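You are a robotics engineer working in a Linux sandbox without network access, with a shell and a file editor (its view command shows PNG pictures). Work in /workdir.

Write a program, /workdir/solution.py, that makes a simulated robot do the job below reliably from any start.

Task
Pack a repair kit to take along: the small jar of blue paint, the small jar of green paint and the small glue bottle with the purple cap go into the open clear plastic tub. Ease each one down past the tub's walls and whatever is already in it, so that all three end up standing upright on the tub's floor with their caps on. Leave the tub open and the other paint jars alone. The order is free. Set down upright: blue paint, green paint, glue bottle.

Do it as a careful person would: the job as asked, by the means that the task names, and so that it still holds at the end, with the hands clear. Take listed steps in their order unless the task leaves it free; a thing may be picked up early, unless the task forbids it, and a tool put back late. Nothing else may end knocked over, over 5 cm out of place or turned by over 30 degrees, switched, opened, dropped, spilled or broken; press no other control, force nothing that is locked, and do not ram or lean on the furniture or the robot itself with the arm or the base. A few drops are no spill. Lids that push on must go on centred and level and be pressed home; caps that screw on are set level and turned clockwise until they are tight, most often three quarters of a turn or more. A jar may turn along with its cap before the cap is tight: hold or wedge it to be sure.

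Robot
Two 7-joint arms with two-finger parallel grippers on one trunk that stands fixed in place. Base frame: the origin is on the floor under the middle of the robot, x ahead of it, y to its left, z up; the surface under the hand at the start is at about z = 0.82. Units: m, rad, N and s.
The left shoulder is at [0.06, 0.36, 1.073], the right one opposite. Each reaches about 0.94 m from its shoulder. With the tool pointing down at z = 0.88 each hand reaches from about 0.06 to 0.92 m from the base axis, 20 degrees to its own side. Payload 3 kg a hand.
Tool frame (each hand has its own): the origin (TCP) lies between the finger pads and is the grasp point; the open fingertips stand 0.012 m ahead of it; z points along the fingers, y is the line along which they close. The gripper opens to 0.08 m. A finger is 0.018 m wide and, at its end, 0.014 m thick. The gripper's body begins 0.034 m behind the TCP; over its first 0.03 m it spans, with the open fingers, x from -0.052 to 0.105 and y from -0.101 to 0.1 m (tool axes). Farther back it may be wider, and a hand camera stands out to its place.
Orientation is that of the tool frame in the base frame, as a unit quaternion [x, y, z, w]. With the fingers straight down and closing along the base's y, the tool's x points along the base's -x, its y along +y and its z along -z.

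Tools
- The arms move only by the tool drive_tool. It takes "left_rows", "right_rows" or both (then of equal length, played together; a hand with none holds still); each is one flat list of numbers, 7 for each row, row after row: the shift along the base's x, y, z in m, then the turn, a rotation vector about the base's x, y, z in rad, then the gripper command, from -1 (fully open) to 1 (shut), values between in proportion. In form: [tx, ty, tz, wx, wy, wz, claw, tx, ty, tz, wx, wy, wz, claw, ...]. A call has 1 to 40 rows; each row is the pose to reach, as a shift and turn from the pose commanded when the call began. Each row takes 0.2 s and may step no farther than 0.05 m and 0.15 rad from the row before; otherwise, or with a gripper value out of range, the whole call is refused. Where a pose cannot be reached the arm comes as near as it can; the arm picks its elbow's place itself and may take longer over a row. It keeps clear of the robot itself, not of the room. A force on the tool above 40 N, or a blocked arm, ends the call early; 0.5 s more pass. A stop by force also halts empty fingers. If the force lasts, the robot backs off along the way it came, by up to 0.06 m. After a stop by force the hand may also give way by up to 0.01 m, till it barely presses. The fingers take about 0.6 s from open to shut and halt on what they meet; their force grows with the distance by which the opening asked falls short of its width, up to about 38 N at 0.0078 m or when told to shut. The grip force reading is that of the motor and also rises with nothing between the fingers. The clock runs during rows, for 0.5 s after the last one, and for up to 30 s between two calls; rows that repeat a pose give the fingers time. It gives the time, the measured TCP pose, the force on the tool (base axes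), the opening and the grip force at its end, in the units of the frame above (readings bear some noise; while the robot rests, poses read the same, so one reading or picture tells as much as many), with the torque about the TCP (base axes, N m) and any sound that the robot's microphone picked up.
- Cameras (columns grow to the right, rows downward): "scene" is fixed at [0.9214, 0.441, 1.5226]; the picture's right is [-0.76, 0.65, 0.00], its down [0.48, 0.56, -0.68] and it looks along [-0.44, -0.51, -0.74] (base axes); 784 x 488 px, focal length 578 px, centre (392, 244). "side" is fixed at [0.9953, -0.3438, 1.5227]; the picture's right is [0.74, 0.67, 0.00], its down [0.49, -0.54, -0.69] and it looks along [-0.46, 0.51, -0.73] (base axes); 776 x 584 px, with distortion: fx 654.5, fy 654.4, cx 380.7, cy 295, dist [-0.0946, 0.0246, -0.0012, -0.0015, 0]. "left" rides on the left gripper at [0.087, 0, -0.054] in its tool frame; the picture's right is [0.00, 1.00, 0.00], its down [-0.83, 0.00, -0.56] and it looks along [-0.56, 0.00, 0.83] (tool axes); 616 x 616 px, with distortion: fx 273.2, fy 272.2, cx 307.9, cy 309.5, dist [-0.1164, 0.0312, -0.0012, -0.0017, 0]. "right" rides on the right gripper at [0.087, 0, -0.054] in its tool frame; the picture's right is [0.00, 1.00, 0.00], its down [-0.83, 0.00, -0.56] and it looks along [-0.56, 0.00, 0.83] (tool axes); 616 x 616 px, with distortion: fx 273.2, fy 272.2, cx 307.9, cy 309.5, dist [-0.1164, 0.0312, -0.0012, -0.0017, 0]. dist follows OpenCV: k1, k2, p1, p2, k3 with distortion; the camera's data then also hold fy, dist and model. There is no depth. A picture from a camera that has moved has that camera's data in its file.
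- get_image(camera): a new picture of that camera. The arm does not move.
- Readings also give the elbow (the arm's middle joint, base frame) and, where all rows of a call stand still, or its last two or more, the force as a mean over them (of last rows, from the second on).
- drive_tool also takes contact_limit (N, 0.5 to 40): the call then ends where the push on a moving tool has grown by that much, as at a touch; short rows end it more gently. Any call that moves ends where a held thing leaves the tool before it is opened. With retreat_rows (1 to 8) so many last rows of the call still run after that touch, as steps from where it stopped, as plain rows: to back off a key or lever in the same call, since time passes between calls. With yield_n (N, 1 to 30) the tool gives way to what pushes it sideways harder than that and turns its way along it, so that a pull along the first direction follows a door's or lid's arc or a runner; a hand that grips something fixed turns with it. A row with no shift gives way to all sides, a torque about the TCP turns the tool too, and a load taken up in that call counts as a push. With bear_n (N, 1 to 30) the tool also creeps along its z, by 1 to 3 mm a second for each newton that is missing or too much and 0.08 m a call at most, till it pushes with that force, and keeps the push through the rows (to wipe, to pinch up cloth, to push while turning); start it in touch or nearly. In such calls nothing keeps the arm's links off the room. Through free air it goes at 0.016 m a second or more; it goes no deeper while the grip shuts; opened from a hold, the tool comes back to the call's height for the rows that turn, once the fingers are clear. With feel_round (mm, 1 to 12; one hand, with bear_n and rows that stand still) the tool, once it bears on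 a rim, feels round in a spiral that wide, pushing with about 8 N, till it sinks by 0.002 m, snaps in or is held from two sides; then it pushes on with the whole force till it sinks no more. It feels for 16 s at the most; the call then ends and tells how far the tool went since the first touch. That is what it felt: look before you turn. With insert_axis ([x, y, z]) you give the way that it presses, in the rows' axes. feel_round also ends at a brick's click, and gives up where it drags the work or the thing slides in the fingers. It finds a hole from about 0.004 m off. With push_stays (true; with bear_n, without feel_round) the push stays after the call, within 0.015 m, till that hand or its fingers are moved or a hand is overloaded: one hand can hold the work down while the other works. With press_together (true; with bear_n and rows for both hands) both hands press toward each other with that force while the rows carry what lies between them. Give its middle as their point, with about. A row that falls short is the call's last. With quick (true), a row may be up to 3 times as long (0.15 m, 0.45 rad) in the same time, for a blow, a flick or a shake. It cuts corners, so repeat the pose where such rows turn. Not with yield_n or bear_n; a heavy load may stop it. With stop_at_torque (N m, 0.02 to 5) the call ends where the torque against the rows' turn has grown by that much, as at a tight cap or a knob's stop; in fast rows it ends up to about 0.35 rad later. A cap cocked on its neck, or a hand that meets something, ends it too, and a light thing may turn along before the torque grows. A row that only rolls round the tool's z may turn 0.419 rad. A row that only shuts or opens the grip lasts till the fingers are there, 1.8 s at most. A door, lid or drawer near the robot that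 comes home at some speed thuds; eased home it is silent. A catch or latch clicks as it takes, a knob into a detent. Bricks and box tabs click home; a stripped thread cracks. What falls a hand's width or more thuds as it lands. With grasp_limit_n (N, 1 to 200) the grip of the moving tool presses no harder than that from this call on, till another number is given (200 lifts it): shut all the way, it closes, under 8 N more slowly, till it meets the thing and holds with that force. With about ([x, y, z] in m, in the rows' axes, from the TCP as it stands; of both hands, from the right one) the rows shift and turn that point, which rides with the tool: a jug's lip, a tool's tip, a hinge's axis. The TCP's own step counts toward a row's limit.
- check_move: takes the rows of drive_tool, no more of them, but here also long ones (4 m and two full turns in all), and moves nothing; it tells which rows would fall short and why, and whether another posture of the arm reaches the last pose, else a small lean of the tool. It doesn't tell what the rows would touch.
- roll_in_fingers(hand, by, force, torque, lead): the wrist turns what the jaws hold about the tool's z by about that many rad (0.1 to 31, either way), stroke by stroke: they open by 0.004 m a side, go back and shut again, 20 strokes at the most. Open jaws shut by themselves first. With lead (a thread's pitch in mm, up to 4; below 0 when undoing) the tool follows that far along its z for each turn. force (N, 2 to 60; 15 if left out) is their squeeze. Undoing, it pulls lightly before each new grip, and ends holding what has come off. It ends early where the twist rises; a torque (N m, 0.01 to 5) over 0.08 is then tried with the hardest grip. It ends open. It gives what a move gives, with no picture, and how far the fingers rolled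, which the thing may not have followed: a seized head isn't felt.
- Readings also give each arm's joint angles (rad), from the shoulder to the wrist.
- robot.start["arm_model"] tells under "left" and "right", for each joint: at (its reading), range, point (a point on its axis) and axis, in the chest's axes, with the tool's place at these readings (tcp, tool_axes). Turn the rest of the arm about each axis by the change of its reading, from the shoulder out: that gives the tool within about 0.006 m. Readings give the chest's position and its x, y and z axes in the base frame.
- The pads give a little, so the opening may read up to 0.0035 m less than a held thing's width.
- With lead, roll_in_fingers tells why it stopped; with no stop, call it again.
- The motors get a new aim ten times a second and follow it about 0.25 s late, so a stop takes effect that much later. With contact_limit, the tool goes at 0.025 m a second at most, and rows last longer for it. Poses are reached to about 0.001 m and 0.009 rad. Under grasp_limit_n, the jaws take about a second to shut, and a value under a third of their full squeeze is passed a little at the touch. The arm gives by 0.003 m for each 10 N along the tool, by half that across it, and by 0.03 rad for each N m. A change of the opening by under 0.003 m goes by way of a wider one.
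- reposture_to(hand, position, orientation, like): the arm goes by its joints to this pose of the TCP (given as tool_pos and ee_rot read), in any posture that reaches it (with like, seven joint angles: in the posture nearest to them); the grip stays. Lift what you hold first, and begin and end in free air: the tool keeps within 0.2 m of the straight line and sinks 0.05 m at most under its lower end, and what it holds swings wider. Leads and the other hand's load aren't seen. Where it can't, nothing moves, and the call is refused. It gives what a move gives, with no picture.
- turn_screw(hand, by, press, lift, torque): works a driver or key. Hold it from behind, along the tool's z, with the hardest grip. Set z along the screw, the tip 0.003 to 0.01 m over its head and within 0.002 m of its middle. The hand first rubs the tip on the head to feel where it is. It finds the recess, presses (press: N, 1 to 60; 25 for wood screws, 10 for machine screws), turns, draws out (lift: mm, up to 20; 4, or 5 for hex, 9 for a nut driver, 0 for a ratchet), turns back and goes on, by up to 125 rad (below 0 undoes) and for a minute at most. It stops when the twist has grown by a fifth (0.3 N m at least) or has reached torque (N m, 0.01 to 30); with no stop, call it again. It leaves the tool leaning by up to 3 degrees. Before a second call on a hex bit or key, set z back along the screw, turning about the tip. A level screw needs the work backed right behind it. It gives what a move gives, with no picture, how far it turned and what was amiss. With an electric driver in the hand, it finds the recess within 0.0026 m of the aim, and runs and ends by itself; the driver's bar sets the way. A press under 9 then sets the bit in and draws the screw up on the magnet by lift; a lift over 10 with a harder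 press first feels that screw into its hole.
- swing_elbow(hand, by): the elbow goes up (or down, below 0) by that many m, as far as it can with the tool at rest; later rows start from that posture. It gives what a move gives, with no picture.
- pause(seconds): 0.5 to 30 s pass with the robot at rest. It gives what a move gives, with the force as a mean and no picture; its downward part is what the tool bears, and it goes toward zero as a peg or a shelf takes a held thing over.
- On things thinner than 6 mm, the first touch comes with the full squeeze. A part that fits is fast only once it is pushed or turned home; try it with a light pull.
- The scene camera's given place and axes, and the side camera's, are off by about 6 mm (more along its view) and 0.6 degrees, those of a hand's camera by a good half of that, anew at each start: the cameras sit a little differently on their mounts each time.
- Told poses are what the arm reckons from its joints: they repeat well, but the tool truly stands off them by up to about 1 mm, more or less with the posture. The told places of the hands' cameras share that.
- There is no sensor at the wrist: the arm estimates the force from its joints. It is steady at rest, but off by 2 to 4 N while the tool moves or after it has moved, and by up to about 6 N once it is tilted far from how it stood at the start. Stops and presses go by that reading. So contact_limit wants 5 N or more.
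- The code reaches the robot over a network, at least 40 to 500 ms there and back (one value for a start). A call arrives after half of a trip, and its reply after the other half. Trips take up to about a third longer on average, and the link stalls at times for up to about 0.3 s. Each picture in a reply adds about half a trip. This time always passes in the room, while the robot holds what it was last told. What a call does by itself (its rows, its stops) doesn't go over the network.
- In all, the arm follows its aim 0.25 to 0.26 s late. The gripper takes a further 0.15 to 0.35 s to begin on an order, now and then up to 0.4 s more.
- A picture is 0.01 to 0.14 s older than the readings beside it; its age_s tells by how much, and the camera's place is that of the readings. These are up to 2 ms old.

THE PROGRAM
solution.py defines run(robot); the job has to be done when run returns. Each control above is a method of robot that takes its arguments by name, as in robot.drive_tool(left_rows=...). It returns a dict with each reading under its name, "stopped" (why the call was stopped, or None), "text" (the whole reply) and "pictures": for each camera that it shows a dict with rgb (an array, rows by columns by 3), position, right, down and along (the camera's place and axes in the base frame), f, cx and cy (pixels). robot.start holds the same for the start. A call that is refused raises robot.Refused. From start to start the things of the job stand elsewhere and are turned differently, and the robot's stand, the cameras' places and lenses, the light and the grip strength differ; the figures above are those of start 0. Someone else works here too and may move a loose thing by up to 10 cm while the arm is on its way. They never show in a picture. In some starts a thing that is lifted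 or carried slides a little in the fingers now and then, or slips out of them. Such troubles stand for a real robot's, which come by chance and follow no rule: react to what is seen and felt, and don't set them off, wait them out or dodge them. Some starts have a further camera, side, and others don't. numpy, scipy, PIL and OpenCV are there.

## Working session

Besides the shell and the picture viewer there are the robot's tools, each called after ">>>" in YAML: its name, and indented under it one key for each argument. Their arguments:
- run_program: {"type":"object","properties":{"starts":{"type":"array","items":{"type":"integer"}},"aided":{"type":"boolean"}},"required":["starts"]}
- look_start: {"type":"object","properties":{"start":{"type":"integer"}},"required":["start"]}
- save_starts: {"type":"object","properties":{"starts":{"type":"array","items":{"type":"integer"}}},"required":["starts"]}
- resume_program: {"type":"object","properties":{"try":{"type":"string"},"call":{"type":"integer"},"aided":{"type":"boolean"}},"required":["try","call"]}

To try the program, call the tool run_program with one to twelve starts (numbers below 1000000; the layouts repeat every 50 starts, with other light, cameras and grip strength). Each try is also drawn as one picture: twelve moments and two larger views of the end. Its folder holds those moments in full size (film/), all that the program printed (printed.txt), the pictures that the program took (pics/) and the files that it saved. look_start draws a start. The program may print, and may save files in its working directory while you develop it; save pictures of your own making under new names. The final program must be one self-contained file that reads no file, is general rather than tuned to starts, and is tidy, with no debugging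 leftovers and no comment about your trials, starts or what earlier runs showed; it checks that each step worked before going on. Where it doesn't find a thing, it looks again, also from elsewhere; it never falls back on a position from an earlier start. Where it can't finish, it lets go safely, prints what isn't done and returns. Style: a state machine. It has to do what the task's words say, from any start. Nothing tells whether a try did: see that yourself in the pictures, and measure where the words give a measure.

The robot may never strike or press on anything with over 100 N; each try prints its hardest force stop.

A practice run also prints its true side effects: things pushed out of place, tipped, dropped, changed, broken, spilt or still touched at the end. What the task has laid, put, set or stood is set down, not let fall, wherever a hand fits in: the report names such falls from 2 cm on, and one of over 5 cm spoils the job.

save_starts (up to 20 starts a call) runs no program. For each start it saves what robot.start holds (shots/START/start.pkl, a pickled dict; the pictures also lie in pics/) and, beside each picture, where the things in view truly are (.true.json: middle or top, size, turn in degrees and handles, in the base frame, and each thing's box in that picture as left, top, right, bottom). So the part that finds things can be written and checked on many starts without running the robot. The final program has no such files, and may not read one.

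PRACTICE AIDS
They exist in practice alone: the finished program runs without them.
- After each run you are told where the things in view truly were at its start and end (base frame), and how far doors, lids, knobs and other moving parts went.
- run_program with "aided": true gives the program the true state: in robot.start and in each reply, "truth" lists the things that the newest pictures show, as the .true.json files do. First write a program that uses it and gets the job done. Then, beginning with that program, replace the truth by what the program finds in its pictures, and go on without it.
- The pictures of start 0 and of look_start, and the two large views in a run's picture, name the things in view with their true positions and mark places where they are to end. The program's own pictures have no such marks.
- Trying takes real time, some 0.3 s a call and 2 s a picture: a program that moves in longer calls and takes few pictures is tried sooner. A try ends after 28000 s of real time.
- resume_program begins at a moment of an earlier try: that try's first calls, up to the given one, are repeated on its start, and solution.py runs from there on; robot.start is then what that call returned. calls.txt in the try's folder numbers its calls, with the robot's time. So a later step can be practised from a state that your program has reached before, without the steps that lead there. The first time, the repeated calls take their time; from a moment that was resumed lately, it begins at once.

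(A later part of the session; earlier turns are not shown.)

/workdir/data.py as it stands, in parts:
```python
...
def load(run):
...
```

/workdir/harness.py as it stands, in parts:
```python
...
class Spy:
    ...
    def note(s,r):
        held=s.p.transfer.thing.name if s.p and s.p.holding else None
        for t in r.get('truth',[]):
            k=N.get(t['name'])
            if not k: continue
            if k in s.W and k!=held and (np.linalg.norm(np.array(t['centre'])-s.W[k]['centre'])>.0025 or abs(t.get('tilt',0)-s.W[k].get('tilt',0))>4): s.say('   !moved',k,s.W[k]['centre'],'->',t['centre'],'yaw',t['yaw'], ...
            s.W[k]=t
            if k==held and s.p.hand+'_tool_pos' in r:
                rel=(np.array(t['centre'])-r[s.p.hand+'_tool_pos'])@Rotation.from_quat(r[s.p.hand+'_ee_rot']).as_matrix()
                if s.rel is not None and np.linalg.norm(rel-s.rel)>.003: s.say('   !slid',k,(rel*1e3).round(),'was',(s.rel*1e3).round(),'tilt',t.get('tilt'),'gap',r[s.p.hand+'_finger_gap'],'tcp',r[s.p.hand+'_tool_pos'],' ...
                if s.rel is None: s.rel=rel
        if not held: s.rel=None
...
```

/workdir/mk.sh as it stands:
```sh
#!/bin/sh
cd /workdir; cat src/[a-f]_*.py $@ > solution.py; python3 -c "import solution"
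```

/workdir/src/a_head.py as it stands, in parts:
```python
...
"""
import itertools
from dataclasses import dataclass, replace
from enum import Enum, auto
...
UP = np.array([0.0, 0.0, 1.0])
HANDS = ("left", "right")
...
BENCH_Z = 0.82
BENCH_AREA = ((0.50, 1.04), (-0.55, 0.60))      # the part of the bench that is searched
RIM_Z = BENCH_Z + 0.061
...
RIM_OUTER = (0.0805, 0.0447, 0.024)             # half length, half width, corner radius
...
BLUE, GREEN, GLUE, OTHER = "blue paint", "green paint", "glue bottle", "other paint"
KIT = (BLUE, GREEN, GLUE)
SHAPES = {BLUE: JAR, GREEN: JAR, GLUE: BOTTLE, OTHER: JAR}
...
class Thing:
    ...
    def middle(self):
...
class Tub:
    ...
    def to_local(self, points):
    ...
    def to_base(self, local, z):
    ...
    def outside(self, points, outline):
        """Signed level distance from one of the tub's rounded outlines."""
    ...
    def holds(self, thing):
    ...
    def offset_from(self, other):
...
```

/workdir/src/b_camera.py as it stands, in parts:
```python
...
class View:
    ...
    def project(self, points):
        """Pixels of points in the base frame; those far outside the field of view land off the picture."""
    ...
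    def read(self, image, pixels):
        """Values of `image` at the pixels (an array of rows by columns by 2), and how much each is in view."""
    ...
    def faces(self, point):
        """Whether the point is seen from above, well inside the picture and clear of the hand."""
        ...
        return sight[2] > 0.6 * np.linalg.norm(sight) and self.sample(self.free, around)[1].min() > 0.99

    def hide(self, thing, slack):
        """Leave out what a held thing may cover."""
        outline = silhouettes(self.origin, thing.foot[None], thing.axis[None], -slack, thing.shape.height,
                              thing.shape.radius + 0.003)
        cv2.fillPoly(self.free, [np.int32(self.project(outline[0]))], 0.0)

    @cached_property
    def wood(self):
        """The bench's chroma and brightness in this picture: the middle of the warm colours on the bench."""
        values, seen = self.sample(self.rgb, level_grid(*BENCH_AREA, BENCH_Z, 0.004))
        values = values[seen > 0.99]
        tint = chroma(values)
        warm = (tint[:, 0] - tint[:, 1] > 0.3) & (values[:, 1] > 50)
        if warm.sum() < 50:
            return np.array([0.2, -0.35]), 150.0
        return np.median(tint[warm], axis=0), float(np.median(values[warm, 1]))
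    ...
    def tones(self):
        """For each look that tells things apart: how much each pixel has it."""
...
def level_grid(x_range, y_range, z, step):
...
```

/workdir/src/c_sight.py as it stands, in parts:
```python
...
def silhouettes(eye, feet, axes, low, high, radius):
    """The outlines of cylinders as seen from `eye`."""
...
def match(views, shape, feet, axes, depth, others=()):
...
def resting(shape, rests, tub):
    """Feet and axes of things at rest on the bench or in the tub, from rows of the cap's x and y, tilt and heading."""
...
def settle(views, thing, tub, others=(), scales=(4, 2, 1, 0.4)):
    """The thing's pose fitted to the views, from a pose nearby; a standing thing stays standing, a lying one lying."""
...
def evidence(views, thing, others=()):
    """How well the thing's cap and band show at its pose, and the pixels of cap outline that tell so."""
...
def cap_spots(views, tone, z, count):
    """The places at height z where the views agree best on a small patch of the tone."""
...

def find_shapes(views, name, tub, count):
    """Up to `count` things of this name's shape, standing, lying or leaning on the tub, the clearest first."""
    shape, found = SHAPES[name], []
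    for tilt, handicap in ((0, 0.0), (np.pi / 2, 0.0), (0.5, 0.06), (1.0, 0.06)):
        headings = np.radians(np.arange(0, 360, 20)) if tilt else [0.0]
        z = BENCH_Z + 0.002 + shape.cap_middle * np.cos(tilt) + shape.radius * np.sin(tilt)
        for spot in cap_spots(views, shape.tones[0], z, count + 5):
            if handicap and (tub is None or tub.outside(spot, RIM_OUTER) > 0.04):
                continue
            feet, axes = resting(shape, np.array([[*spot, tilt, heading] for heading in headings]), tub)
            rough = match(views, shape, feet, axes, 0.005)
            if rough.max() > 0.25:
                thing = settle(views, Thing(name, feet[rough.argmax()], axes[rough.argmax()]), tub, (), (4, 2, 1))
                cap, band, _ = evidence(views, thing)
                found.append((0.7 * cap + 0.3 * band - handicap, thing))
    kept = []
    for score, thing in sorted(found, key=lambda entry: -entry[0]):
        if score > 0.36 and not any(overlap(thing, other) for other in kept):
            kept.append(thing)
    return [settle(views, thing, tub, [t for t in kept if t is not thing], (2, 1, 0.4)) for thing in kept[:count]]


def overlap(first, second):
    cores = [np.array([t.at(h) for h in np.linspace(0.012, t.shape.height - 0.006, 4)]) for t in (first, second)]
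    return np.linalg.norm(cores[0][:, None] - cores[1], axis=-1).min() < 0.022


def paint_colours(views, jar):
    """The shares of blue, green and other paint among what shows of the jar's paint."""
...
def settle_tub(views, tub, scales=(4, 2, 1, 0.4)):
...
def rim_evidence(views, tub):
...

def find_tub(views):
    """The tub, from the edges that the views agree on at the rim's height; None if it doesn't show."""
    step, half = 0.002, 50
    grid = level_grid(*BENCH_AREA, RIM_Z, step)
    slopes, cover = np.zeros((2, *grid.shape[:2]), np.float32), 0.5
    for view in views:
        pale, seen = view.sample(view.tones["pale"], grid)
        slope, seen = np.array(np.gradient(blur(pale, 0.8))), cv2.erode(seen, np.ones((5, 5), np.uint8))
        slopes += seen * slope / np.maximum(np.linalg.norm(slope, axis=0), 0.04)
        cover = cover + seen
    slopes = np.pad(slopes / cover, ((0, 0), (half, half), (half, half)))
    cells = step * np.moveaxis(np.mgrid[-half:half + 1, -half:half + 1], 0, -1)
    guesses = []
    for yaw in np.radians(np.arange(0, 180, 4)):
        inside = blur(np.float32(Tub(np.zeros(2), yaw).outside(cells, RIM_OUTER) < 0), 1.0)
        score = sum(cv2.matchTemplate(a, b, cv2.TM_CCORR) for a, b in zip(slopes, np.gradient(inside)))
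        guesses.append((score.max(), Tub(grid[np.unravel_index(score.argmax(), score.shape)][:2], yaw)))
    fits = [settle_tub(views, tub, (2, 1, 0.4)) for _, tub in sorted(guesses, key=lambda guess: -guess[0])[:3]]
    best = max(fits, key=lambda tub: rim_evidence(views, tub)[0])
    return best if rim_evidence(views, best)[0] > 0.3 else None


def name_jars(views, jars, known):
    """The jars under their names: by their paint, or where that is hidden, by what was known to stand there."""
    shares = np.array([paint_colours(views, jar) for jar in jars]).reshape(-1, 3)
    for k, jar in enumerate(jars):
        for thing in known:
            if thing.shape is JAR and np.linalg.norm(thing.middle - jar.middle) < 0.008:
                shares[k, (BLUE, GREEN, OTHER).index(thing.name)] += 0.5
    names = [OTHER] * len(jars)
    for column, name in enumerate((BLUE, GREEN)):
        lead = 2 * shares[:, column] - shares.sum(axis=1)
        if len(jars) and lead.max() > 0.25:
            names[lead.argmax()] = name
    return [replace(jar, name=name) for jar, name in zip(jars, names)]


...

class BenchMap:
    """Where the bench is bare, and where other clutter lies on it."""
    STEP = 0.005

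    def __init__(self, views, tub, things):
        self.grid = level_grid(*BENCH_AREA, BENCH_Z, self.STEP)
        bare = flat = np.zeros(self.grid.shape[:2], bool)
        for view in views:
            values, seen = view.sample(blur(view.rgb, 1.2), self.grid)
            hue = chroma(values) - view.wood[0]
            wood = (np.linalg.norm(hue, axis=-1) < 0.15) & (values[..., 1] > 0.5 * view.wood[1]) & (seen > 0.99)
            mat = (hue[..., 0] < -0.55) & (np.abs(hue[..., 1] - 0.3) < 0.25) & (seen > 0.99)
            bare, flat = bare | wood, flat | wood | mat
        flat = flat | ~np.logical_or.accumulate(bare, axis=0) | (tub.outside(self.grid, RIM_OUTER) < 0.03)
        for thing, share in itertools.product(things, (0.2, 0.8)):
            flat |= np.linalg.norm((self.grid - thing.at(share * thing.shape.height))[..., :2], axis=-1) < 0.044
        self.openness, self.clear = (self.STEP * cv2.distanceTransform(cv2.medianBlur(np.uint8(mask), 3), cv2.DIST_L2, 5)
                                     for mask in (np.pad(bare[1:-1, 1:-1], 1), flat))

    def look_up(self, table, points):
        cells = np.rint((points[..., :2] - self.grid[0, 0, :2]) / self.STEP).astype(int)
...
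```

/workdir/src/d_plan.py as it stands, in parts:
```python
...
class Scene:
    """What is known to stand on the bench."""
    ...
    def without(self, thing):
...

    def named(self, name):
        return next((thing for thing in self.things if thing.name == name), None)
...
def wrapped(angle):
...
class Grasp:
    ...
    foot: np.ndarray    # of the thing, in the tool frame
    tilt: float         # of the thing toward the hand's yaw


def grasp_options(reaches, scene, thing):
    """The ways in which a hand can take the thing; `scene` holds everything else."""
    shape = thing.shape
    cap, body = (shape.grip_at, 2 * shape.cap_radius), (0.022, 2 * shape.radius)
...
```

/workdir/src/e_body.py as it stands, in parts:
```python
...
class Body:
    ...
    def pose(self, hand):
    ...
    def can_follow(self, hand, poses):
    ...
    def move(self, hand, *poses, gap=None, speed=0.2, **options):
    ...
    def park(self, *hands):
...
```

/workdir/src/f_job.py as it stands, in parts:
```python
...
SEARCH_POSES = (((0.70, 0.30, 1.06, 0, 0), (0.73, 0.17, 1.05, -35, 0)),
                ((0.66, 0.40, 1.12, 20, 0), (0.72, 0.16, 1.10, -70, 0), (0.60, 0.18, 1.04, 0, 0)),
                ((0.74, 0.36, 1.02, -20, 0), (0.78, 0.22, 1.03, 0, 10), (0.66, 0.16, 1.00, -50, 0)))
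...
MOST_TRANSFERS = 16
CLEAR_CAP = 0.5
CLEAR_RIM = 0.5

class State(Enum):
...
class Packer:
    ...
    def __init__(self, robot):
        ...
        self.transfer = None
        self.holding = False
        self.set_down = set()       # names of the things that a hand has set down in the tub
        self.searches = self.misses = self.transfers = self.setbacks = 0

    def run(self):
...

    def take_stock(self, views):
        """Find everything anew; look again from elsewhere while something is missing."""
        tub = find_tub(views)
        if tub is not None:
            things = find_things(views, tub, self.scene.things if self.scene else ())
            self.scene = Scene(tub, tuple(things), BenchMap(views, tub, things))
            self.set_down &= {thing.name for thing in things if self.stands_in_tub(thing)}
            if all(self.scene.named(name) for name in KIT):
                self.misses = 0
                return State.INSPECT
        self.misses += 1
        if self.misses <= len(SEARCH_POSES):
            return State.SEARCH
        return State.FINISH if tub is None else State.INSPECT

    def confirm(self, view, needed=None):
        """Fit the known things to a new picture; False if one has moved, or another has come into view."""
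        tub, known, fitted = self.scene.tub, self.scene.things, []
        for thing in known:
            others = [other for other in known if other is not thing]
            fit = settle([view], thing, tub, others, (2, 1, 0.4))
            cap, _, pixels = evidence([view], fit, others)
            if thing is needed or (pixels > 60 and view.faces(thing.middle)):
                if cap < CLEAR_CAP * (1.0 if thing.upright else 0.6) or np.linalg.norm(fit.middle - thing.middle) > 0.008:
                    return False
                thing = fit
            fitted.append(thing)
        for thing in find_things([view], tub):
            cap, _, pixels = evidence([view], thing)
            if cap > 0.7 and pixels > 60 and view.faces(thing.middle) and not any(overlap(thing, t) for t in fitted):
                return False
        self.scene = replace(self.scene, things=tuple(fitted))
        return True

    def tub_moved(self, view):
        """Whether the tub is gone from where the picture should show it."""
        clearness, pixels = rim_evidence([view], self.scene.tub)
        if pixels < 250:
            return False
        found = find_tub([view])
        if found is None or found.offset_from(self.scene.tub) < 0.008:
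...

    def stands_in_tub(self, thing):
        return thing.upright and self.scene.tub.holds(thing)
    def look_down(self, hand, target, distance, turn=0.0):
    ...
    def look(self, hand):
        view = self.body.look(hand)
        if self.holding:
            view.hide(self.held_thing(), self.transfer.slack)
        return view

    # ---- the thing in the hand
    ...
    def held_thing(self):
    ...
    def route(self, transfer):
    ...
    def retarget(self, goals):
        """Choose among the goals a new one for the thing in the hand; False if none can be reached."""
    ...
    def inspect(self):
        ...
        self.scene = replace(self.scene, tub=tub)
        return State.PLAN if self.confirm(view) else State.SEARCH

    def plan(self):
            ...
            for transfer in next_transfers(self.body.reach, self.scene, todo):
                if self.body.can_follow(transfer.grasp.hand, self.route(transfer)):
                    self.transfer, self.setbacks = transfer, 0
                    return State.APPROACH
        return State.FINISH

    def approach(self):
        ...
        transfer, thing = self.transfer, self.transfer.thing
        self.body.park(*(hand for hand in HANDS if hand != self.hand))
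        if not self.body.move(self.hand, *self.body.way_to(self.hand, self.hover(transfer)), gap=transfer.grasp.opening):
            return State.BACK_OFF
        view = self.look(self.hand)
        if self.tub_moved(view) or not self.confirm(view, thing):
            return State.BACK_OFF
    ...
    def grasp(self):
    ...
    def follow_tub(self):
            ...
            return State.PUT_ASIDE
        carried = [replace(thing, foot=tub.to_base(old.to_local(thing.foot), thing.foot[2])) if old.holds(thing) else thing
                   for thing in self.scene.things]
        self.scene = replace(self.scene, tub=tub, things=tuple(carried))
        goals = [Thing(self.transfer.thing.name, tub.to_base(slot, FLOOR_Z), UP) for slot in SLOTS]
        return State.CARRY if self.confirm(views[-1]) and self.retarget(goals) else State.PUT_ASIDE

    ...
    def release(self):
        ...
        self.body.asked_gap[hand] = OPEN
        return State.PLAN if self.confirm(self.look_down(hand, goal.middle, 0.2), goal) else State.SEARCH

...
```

View /workdir/v/a.png

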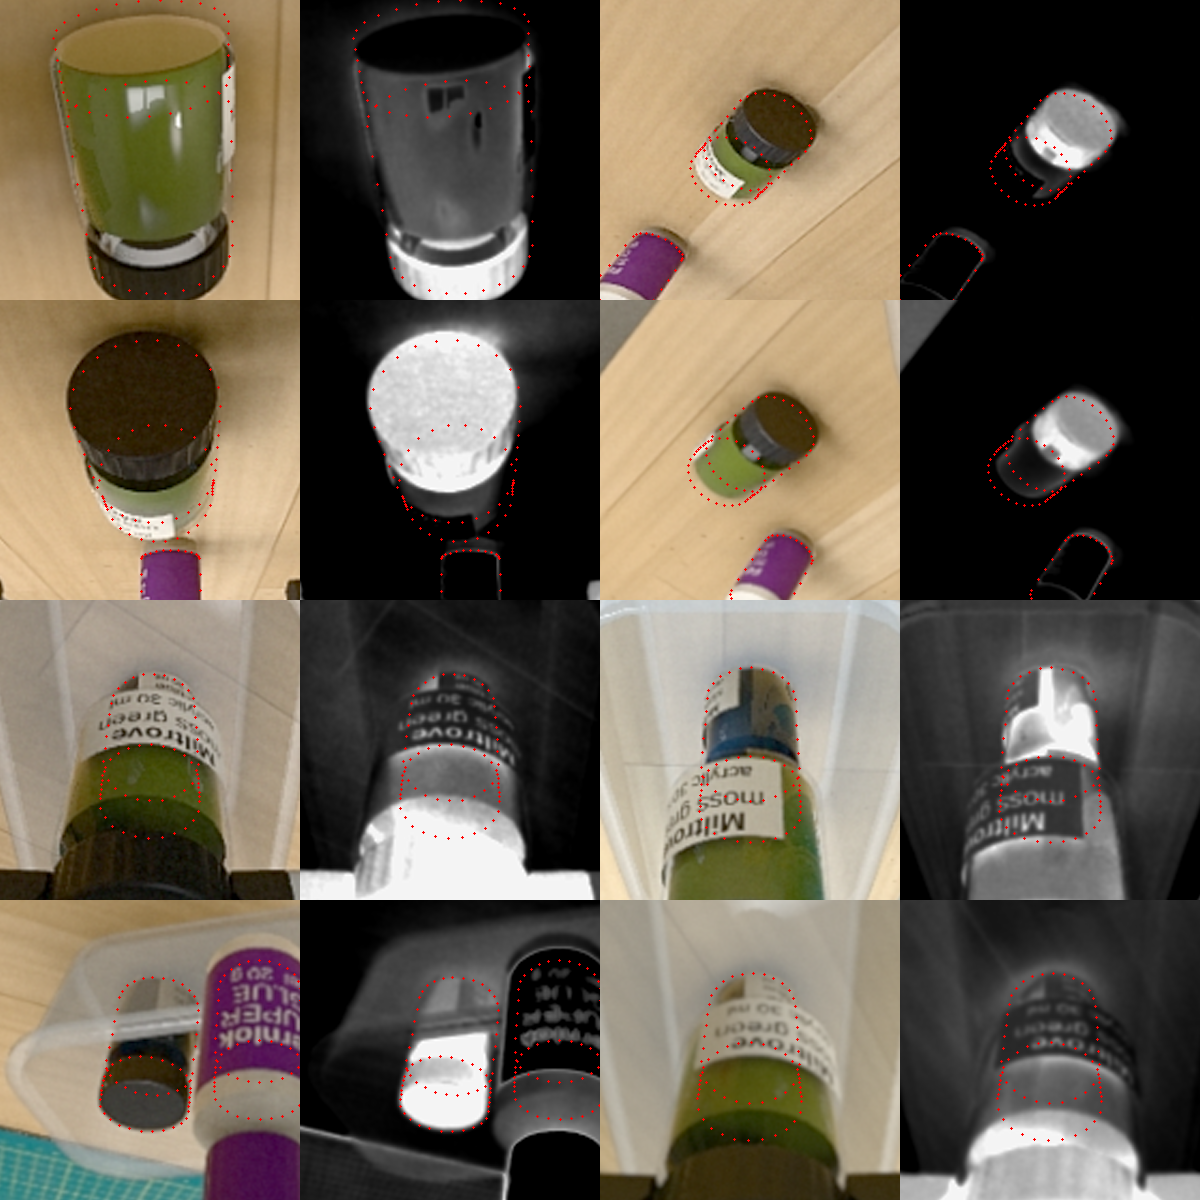

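```bash
cd /workdir && python3 - <<'E'
import pickle,glob
for run in sorted(glob.glob('runs/010*')):
    S=pickle.load(open(run+'/shots.pkl','rb')); last={}
    print(run)
    for i,s in enumerate(S):
        for t in s[4]:
            if t['name']=='storage tub':
                k=(tuple(t['centre']),t['yaw'])
                if k!=last: print('  ',i,s[3],k); last=k
E
sed -n 1,60p runs/010_start0/calls.txt | cut -c1-150 | sed -n 16,40p
```

```text
runs/010_start0
   0 CALIBRATE ((0.668, 0.1, 0.85), -78.0)
   13 INSPECT ((0.669, 0.102, 0.85), -79.0)
runs/010_start10
   0 CALIBRATE ((0.78, 0.104, 0.85), 180.0)
   30 AIM ((0.781, 0.105, 0.85), 180.0)
runs/010_start5
   0 CALIBRATE ((0.702, 0.018, 0.85), 49.0)
   60 SEARCH ((0.702, 0.019, 0.85), 49.0)
   78 AIM ((0.703, 0.019, 0.85), 49.0)
runs/010_start8
   0 CALIBRATE ((0.655, 0.091, 0.85), 36.0)
16 28.0 s drive_tool
17 30.2 s drive_tool
18 30.5 s get_image
19 32.3 s check_move
20 34.9 s drive_tool
21 35.2 s get_image
22 38.8 s drive_tool
23 41.6 s drive_tool
24 44.0 s drive_tool
25 46.4 s drive_tool
26 46.6 s get_image
27 50.7 s drive_tool
28 53.7 s drive_tool
29 55.3 s drive_tool
30 57.3 s drive_tool
31 59.9 s drive_tool
32 60.1 s get_image
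33 61.3 s check_move
34 61.6 s check_move
35 61.8 s check_move
36 62.1 s check_move
37 65.1 s drive_tool
38 65.4 s get_image
39 68.8 s drive_tool
40 72.2 s drive_tool
```

```bash
cd /workdir && python3 - <<'E'
def sub(f,a,b,n=1):
    s=open(f).read(); assert s.count(a)>=1,(f,a); open(f,'w').write(s.replace(a,b) if n==0 else s.replace(a,b,n))
c='src/c_sight.py'
s=open(c).read()
i=s.index('def find_shapes'); j=s.index('def overlap')
s=s[:i]+'''def find_shapes(views, name, tub, count, known):
    """Up to `count` more things of this name's shape, standing, lying or leaning on the tub, the clearest first."""
    shape, found = SHAPES[name], []
    for tilt, handicap in ((0, 0.0), (np.pi / 2, 0.0), (0.5, 0.06), (1.0, 0.06)):
        headings = np.radians(np.arange(0, 360, 20)) if tilt else [0.0]
        z = BENCH_Z + 0.002 + shape.cap_middle * np.cos(tilt) + shape.radius * np.sin(tilt)
        for spot in cap_spots(views, shape.tones[0], z, count + 5):
            if handicap and tub.outside(spot, RIM_OUTER) > 0.04:
                continue
            feet, axes = resting(shape, np.array([[*spot, tilt, heading] for heading in headings]), tub)
            rough = match(views, shape, feet, axes, 0.005)
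            if rough.max() > 0.25:
                thing = settle(views, Thing(name, feet[rough.argmax()], axes[rough.argmax()]), tub, (), (4, 2, 1))
                cap, band, _ = evidence(views, thing)
                found.append((0.7 * cap + 0.3 * band - handicap, thing))
    kept = []
    for score, thing in sorted(found, key=lambda entry: -entry[0]):
        if score > 0.36 and not any(overlap(thing, other) for other in (*known, *kept)):
            kept.append(thing)
    return [settle(views, thing, tub, [t for t in kept if t is not thing], (2, 1, 0.4)) for thing in kept[:count]]


'''+s[j:]
i=s.index('def find_tub'); j=s.index('class BenchMap')
t=s[i:j]
t=t.replace('def find_tub(views):','def find_tub(views, area=BENCH_AREA):').replace('grid = level_grid(*BENCH_AREA, RIM_Z, step)','grid = level_grid(*area, RIM_Z, step)')
k=t.index('def name_jars')
t=t[:k]+'''def name_jars(views, jars, wanted):
    """The jars under their names; each wanted name goes to the jar that shows that paint best."""
    shares = np.array([paint_colours(views, jar) for jar in jars]).reshape(-1, 3)
    names = [OTHER] * len(jars)
    for column, name in enumerate((BLUE, GREEN)):
        lead = 2 * shares[:, column] - shares.sum(axis=1)
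        if name in wanted and len(jars) and lead.max() > 0.25:
            names[lead.argmax()] = name
    return [replace(jar, name=name) for jar, name in zip(jars, names)]


def find_things(views, tub, known):
    """The things that show in the views besides the known ones."""
    views = [view.without(known) for view in views]
    wanted = set(KIT) - {thing.name for thing in known}
    bottles = find_shapes(views, GLUE, tub, 1, known) if GLUE in wanted else []
    jars = find_shapes(views, OTHER, tub, 4, (*known, *bottles))
    return name_jars(views, jars, wanted) + bottles


def refit(views, thing, tub, things):
    """The thing fitted anew, or None if it isn't where it was; and the pixels of outline that tell so."""
    others = [other for other in things if other is not thing]
    fit = settle(views, thing, tub, others, (2, 1, 0.4))
    cap, _, pixels = evidence(views, fit, others)
    return fit if cap > 0.42 and np.linalg.norm(fit.middle - thing.middle) < 0.008 else None, pixels


'''
s=s[:i]+t+s[j:]
open(c,'w').write(s)
b='src/b_camera.py'
s=open(b).read()
i=s.index('    def hide(self'); j=s.index('    @cached_property\n    def wood')
s=s[:i]+'''    def without(self, things, slack=0.0):
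        """This view with what the things cover left out; `slack` lengthens them past their feet."""
        view = copy.copy(self)
        view.tones, view.free = self.tones, self.free.copy()
        for thing in things:
            outline = silhouettes(self.origin, thing.foot[None], thing.axis[None], -slack, thing.shape.height + 0.002,
                                  thing.shape.radius + 0.002)
            pixels = self.project(outline[0])
            if pixels.min() > -500:
                cv2.fillPoly(view.free, [np.int32(pixels)], 0.0)
        return view

'''+s[j:]
open(b,'w').write(s)
sub('src/a_head.py','import itertools\n','import copy\nimport itertools\n')
sub('src/d_plan.py','''    def named(self, name):''','''    def with_tub_at(self, tub):
        """The scene after the tub has been moved, with all that is in it."""
        tub = replace(tub, yaw=self.tub.yaw + wrapped(2 * (tub.yaw - self.tub.yaw)) / 2)
        turn = Rotation.from_rotvec((tub.yaw - self.tub.yaw) * UP)
        things = [Thing(thing.name, tub.to_base(self.tub.to_local(thing.foot), thing.foot[2]), turn.apply(thing.axis))
                  if self.tub.holds(thing) and tub.offset_from(self.tub) > 0.006 else thing for thing in self.things]
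        return replace(self, tub=tub, things=tuple(things))

    def named(self, name):''')
f='src/f_job.py'
s=open(f).read()
i=s.index('    def take_stock'); j=s.index('    def stands_in_tub')
s=s[:i]+'''    def take_stock(self, views):
        """Find everything anew; look again from elsewhere while something is missing."""
        tub = find_tub(views)
        if tub is not None:
            expected = self.scene.with_tub_at(tub).things if self.scene else ()
            things = [fit for fit, _ in (refit(views, thing, tub, expected) for thing in expected) if fit]
            sure = [thing for thing in things if thing.name in KIT]
            things = sure + find_things(views, tub, sure)
            self.scene = Scene(tub, tuple(things), BenchMap(views, tub, things))
            self.set_down &= {thing.name for thing in sure if self.stands_in_tub(thing)}
            if all(self.scene.named(name) for name in KIT):
                self.misses = 0
                return State.INSPECT
        self.misses += 1
        if self.misses <= len(SEARCH_POSES):
            return State.SEARCH
        return State.FINISH if tub is None else State.INSPECT

    def confirm(self, view, around, needed=None):
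        """Fit the things around a place to a new picture; False if one has gone, or another has come."""
        def shown(thing, pixels):
            return pixels > 60 and view.faces(thing.middle) and np.linalg.norm((thing.middle - around)[:2]) < 0.14

        tub, things = self.scene.tub, []
        for thing in self.scene.things:
            fit, pixels = refit([view], thing, tub, self.scene.things)
            things.append(fit if thing is needed or shown(thing, pixels) else thing)
        if None in things:
            return False
        for thing in find_things([view], tub, things):
            cap, _, pixels = evidence([view], thing, things)
            if cap > 0.65 and shown(thing, pixels):
                return False
        self.scene = replace(self.scene, things=tuple(things))
        return True

    def tub_moved(self, view):
        """Whether the picture shows that the tub has left its place, or that it has come from there into view."""
        tub = self.scene.tub
        clearness, pixels = rim_evidence([view], settle_tub([view], tub, (1, 0.4)))
        found = find_tub([view], [(middle - 0.13, middle + 0.13) for middle in tub.centre])
        if found is not None and found.offset_from(tub) > 0.015:
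            if rim_evidence([view], found)[0] > max(clearness + 0.1, CLEAR_RIM):
                return True
        return pixels > 250 and clearness < 0.2

'''+s[j:]
open(f,'w').write(s)
sub(f,'''        view = self.body.look(hand)
        if self.holding:
            view.hide(self.held_thing(), self.transfer.slack)
        return view
''','''        view = self.body.look(hand)
        return view.without([self.held_thing()], self.transfer.slack) if self.holding else view
''')
sub(f,'return State.PLAN if self.confirm(view) else State.SEARCH','return State.PLAN if self.confirm(view, target) else State.SEARCH')
sub(f,'not self.confirm(view, thing):','not self.confirm(view, thing.middle, thing):')
sub(f,'''                if self.body.can_follow(transfer.grasp.hand, self.route(transfer)):
                    self.transfer, self.setbacks = transfer, 0
                    return State.APPROACH
''','''                if any(transfer.grasp.resembles(grasp) for grasp in self.failed):
                    continue
                self.body.park(*(hand for hand in HANDS if hand != transfer.grasp.hand))
                if self.body.can_follow(transfer.grasp.hand, self.route(transfer)):
                    self.transfer, self.setbacks = transfer, 0
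                    return State.APPROACH
''')
sub(f,'''        self.body.park(*(hand for hand in HANDS if hand != self.hand))
        if not self.body.move(self.hand, *self.body.way_to''','''        if not self.body.move(self.hand, *self.body.way_to''')
sub(f,'''        self.searches = self''','''        self.failed = []            # grasps that came to nothing
        self.searches = self''')
sub(f,'''        self.holding = False
        here = self.body.pose(self.hand)
''','''        self.holding = False
        self.failed.append(self.transfer.grasp)
        here = self.body.pose(self.hand)
''')
sub(f,'''        carried = [replace(thing, foot=tub.to_base(old.to_local(thing.foot), thing.foot[2])) if old.holds(thing) else thing
                   for thing in self.scene.things]
        self.scene = replace(self.scene, tub=tub, things=tuple(carried))
''','''        self.scene = self.scene.with_tub_at(tub)
''')
sub(f,'''        return State.CARRY if self.confirm(views[-1]) and self.retarget(goals) else State.PUT_ASIDE''','''        return State.CARRY if self.confirm(views[-1], goals[1].foot) and self.retarget(goals) else State.PUT_ASIDE''')
sub(f,'self.confirm(self.look_down(hand, goal.middle, 0.2), goal)','self.confirm(self.look_down(hand, goal.middle, 0.2), goal.middle, goal)')
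sub(f,'CLEAR_CAP = 0.5\n','')
sub('src/d_plan.py','''    tilt: float         # of the thing toward the hand's yaw
''','''    tilt: float         # of the thing toward the hand's yaw

    def resembles(self, other):
        return (self.hand == other.hand and np.linalg.norm(self.pose.position - other.pose.position) < 0.005
                and np.abs(self.pose.axes - other.pose.axes).max() < 0.1)
''')
sub('harness.py',">.0025 or abs",">(.0012 if k=='tub' else .0025) or abs")
E
./mk.sh harness.py; cat > t_stock.py <<'E'
from data import *
import sys,time
def show(T): return ' '.join(f"{t.name[:3]}{t.middle[:2].round(3)}"+('' if t.upright else f"t{np.degrees(t.tilt):.0f}h{np.degrees(t.heading):.0f}") for t in T)
for run in sys.argv[1:]:
    V,M=load('/workdir/runs/'+run); g=[]
    for n,v in enumerate(V+[None]):
        if v is not None and v.tag in('SEARCH','CALIBRATE') and len(g)<(10 if v.tag=='CALIBRATE' else 4): g.append(v); continue
        if len(g)>=4:
            t0=time.time();tub=find_tub(g); T=find_things(g,tub,[]); tr=g[-1].truth
            bad=[k for k in SHAPES if not any(t.name==k and np.linalg.norm(t.middle[:2]-tr[k]['centre'][:2])<.006 and t.upright==(not tr[k].get('tilt')) for t in T)]
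            print(run,n,'ok' if not bad and len(T)==4 else f'BAD {bad} '+show(T),round(time.time()-t0,1))
        g=[]
E
python3 t_stock.py 010_start0 010_start10 010_start5 010_start8
```

```text
010_start0 10 ok 2.9
010_start0 22 BAD ['blue paint', 'green paint'] oth[0.66 0.35] oth[0.669 0.103] oth[0.662 0.141]t11h93 glu[ 0.661 -0.23 ] 2.0
010_start0 27 BAD ['blue paint', 'glue bottle', 'other paint'] oth[0.668 0.36 ]t90h48 gre[0.668 0.105] blu[0.656 0.15 ]t26h-49 1.9
010_start0 32 BAD ['blue paint', 'green paint'] oth[0.66  0.351] oth[0.669 0.099] glu[ 0.661 -0.229] 1.5
010_start0 37 BAD ['blue paint', 'green paint'] oth[0.66 0.35] blu[0.67  0.103] oth[0.657 0.152]t25h-57 glu[ 0.661 -0.23 ] 1.9
010_start0 43 BAD ['blue paint', 'green paint', 'glue bottle'] oth[0.67  0.103] oth[0.66  0.351] blu[0.658 0.153]t29h-67 2.0
010_start0 50 BAD ['blue paint', 'green paint'] oth[0.669 0.099] oth[0.661 0.351] oth[0.929 0.413]t90h-89 glu[ 0.661 -0.229] 1.3
010_start0 57 BAD ['blue paint', 'green paint'] oth[0.66 0.35] oth[0.67  0.103] oth[0.662 0.143] glu[ 0.661 -0.23 ] 1.5
010_start0 62 BAD ['green paint', 'glue bottle'] oth[0.67  0.103] oth[0.66  0.351] blu[0.662 0.143] 1.5
010_start0 69 BAD ['blue paint', 'green paint'] oth[0.66  0.351] oth[0.669 0.099] glu[ 0.661 -0.228] 1.1
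010_start0 76 BAD ['blue paint', 'green paint'] oth[0.66 0.35] oth[0.67  0.103] oth[0.662 0.144] glu[ 0.661 -0.23 ] 1.6
010_start0 87 BAD ['green paint'] oth[0.67  0.103] oth[0.66  0.351] blu[0.662 0.143] glu[0.677 0.059] 1.8
010_start0 94 BAD ['blue paint', 'green paint', 'glue bottle'] oth[0.661 0.351] oth[0.67  0.099] oth[0.929 0.413]t90h-90 1.0
010_start0 101 BAD ['blue paint', 'green paint'] oth[0.66 0.35] blu[0.662 0.138]t22h94 glu[0.677 0.059] 1.8
010_start0 106 BAD ['blue paint', 'green paint'] blu[0.67  0.103] oth[0.66  0.351] oth[0.662 0.144] glu[0.677 0.059] 2.0
010_start10 10 ok 3.4
010_start10 19 ok 1.4
010_start10 28 ok 1.6
010_start10 39 ok 1.8
010_start10 44 BAD ['blue paint', 'green paint'] oth[0.71 0.35] oth[0.821 0.103] oth[0.781 0.105] blu[0.56  0.346]t90h-90 glu[ 0.71  -0.231] 1.9
010_start10 49 ok 1.9
010_start10 54 ok 1.8
010_start10 66 ok 2.1
010_start10 73 ok 2.4
010_start10 80 BAD ['blue paint', 'green paint'] oth[0.71  0.349] oth[0.82  0.104] gre[0.795 0.11 ]t48h-157 glu[0.74  0.107] 2.4
010_start5 10 ok 2.8
010_start5 19 ok 1.5
010_start5 28 ok 1.6
010_start5 37 ok 1.7
010_start5 46 ok 1.6
010_start5 55 ok 1.6
010_start5 64 ok 1.6
010_start5 73 ok 1.6
010_start8 10 ok 2.9
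010_start8 16 ok 1.3
```

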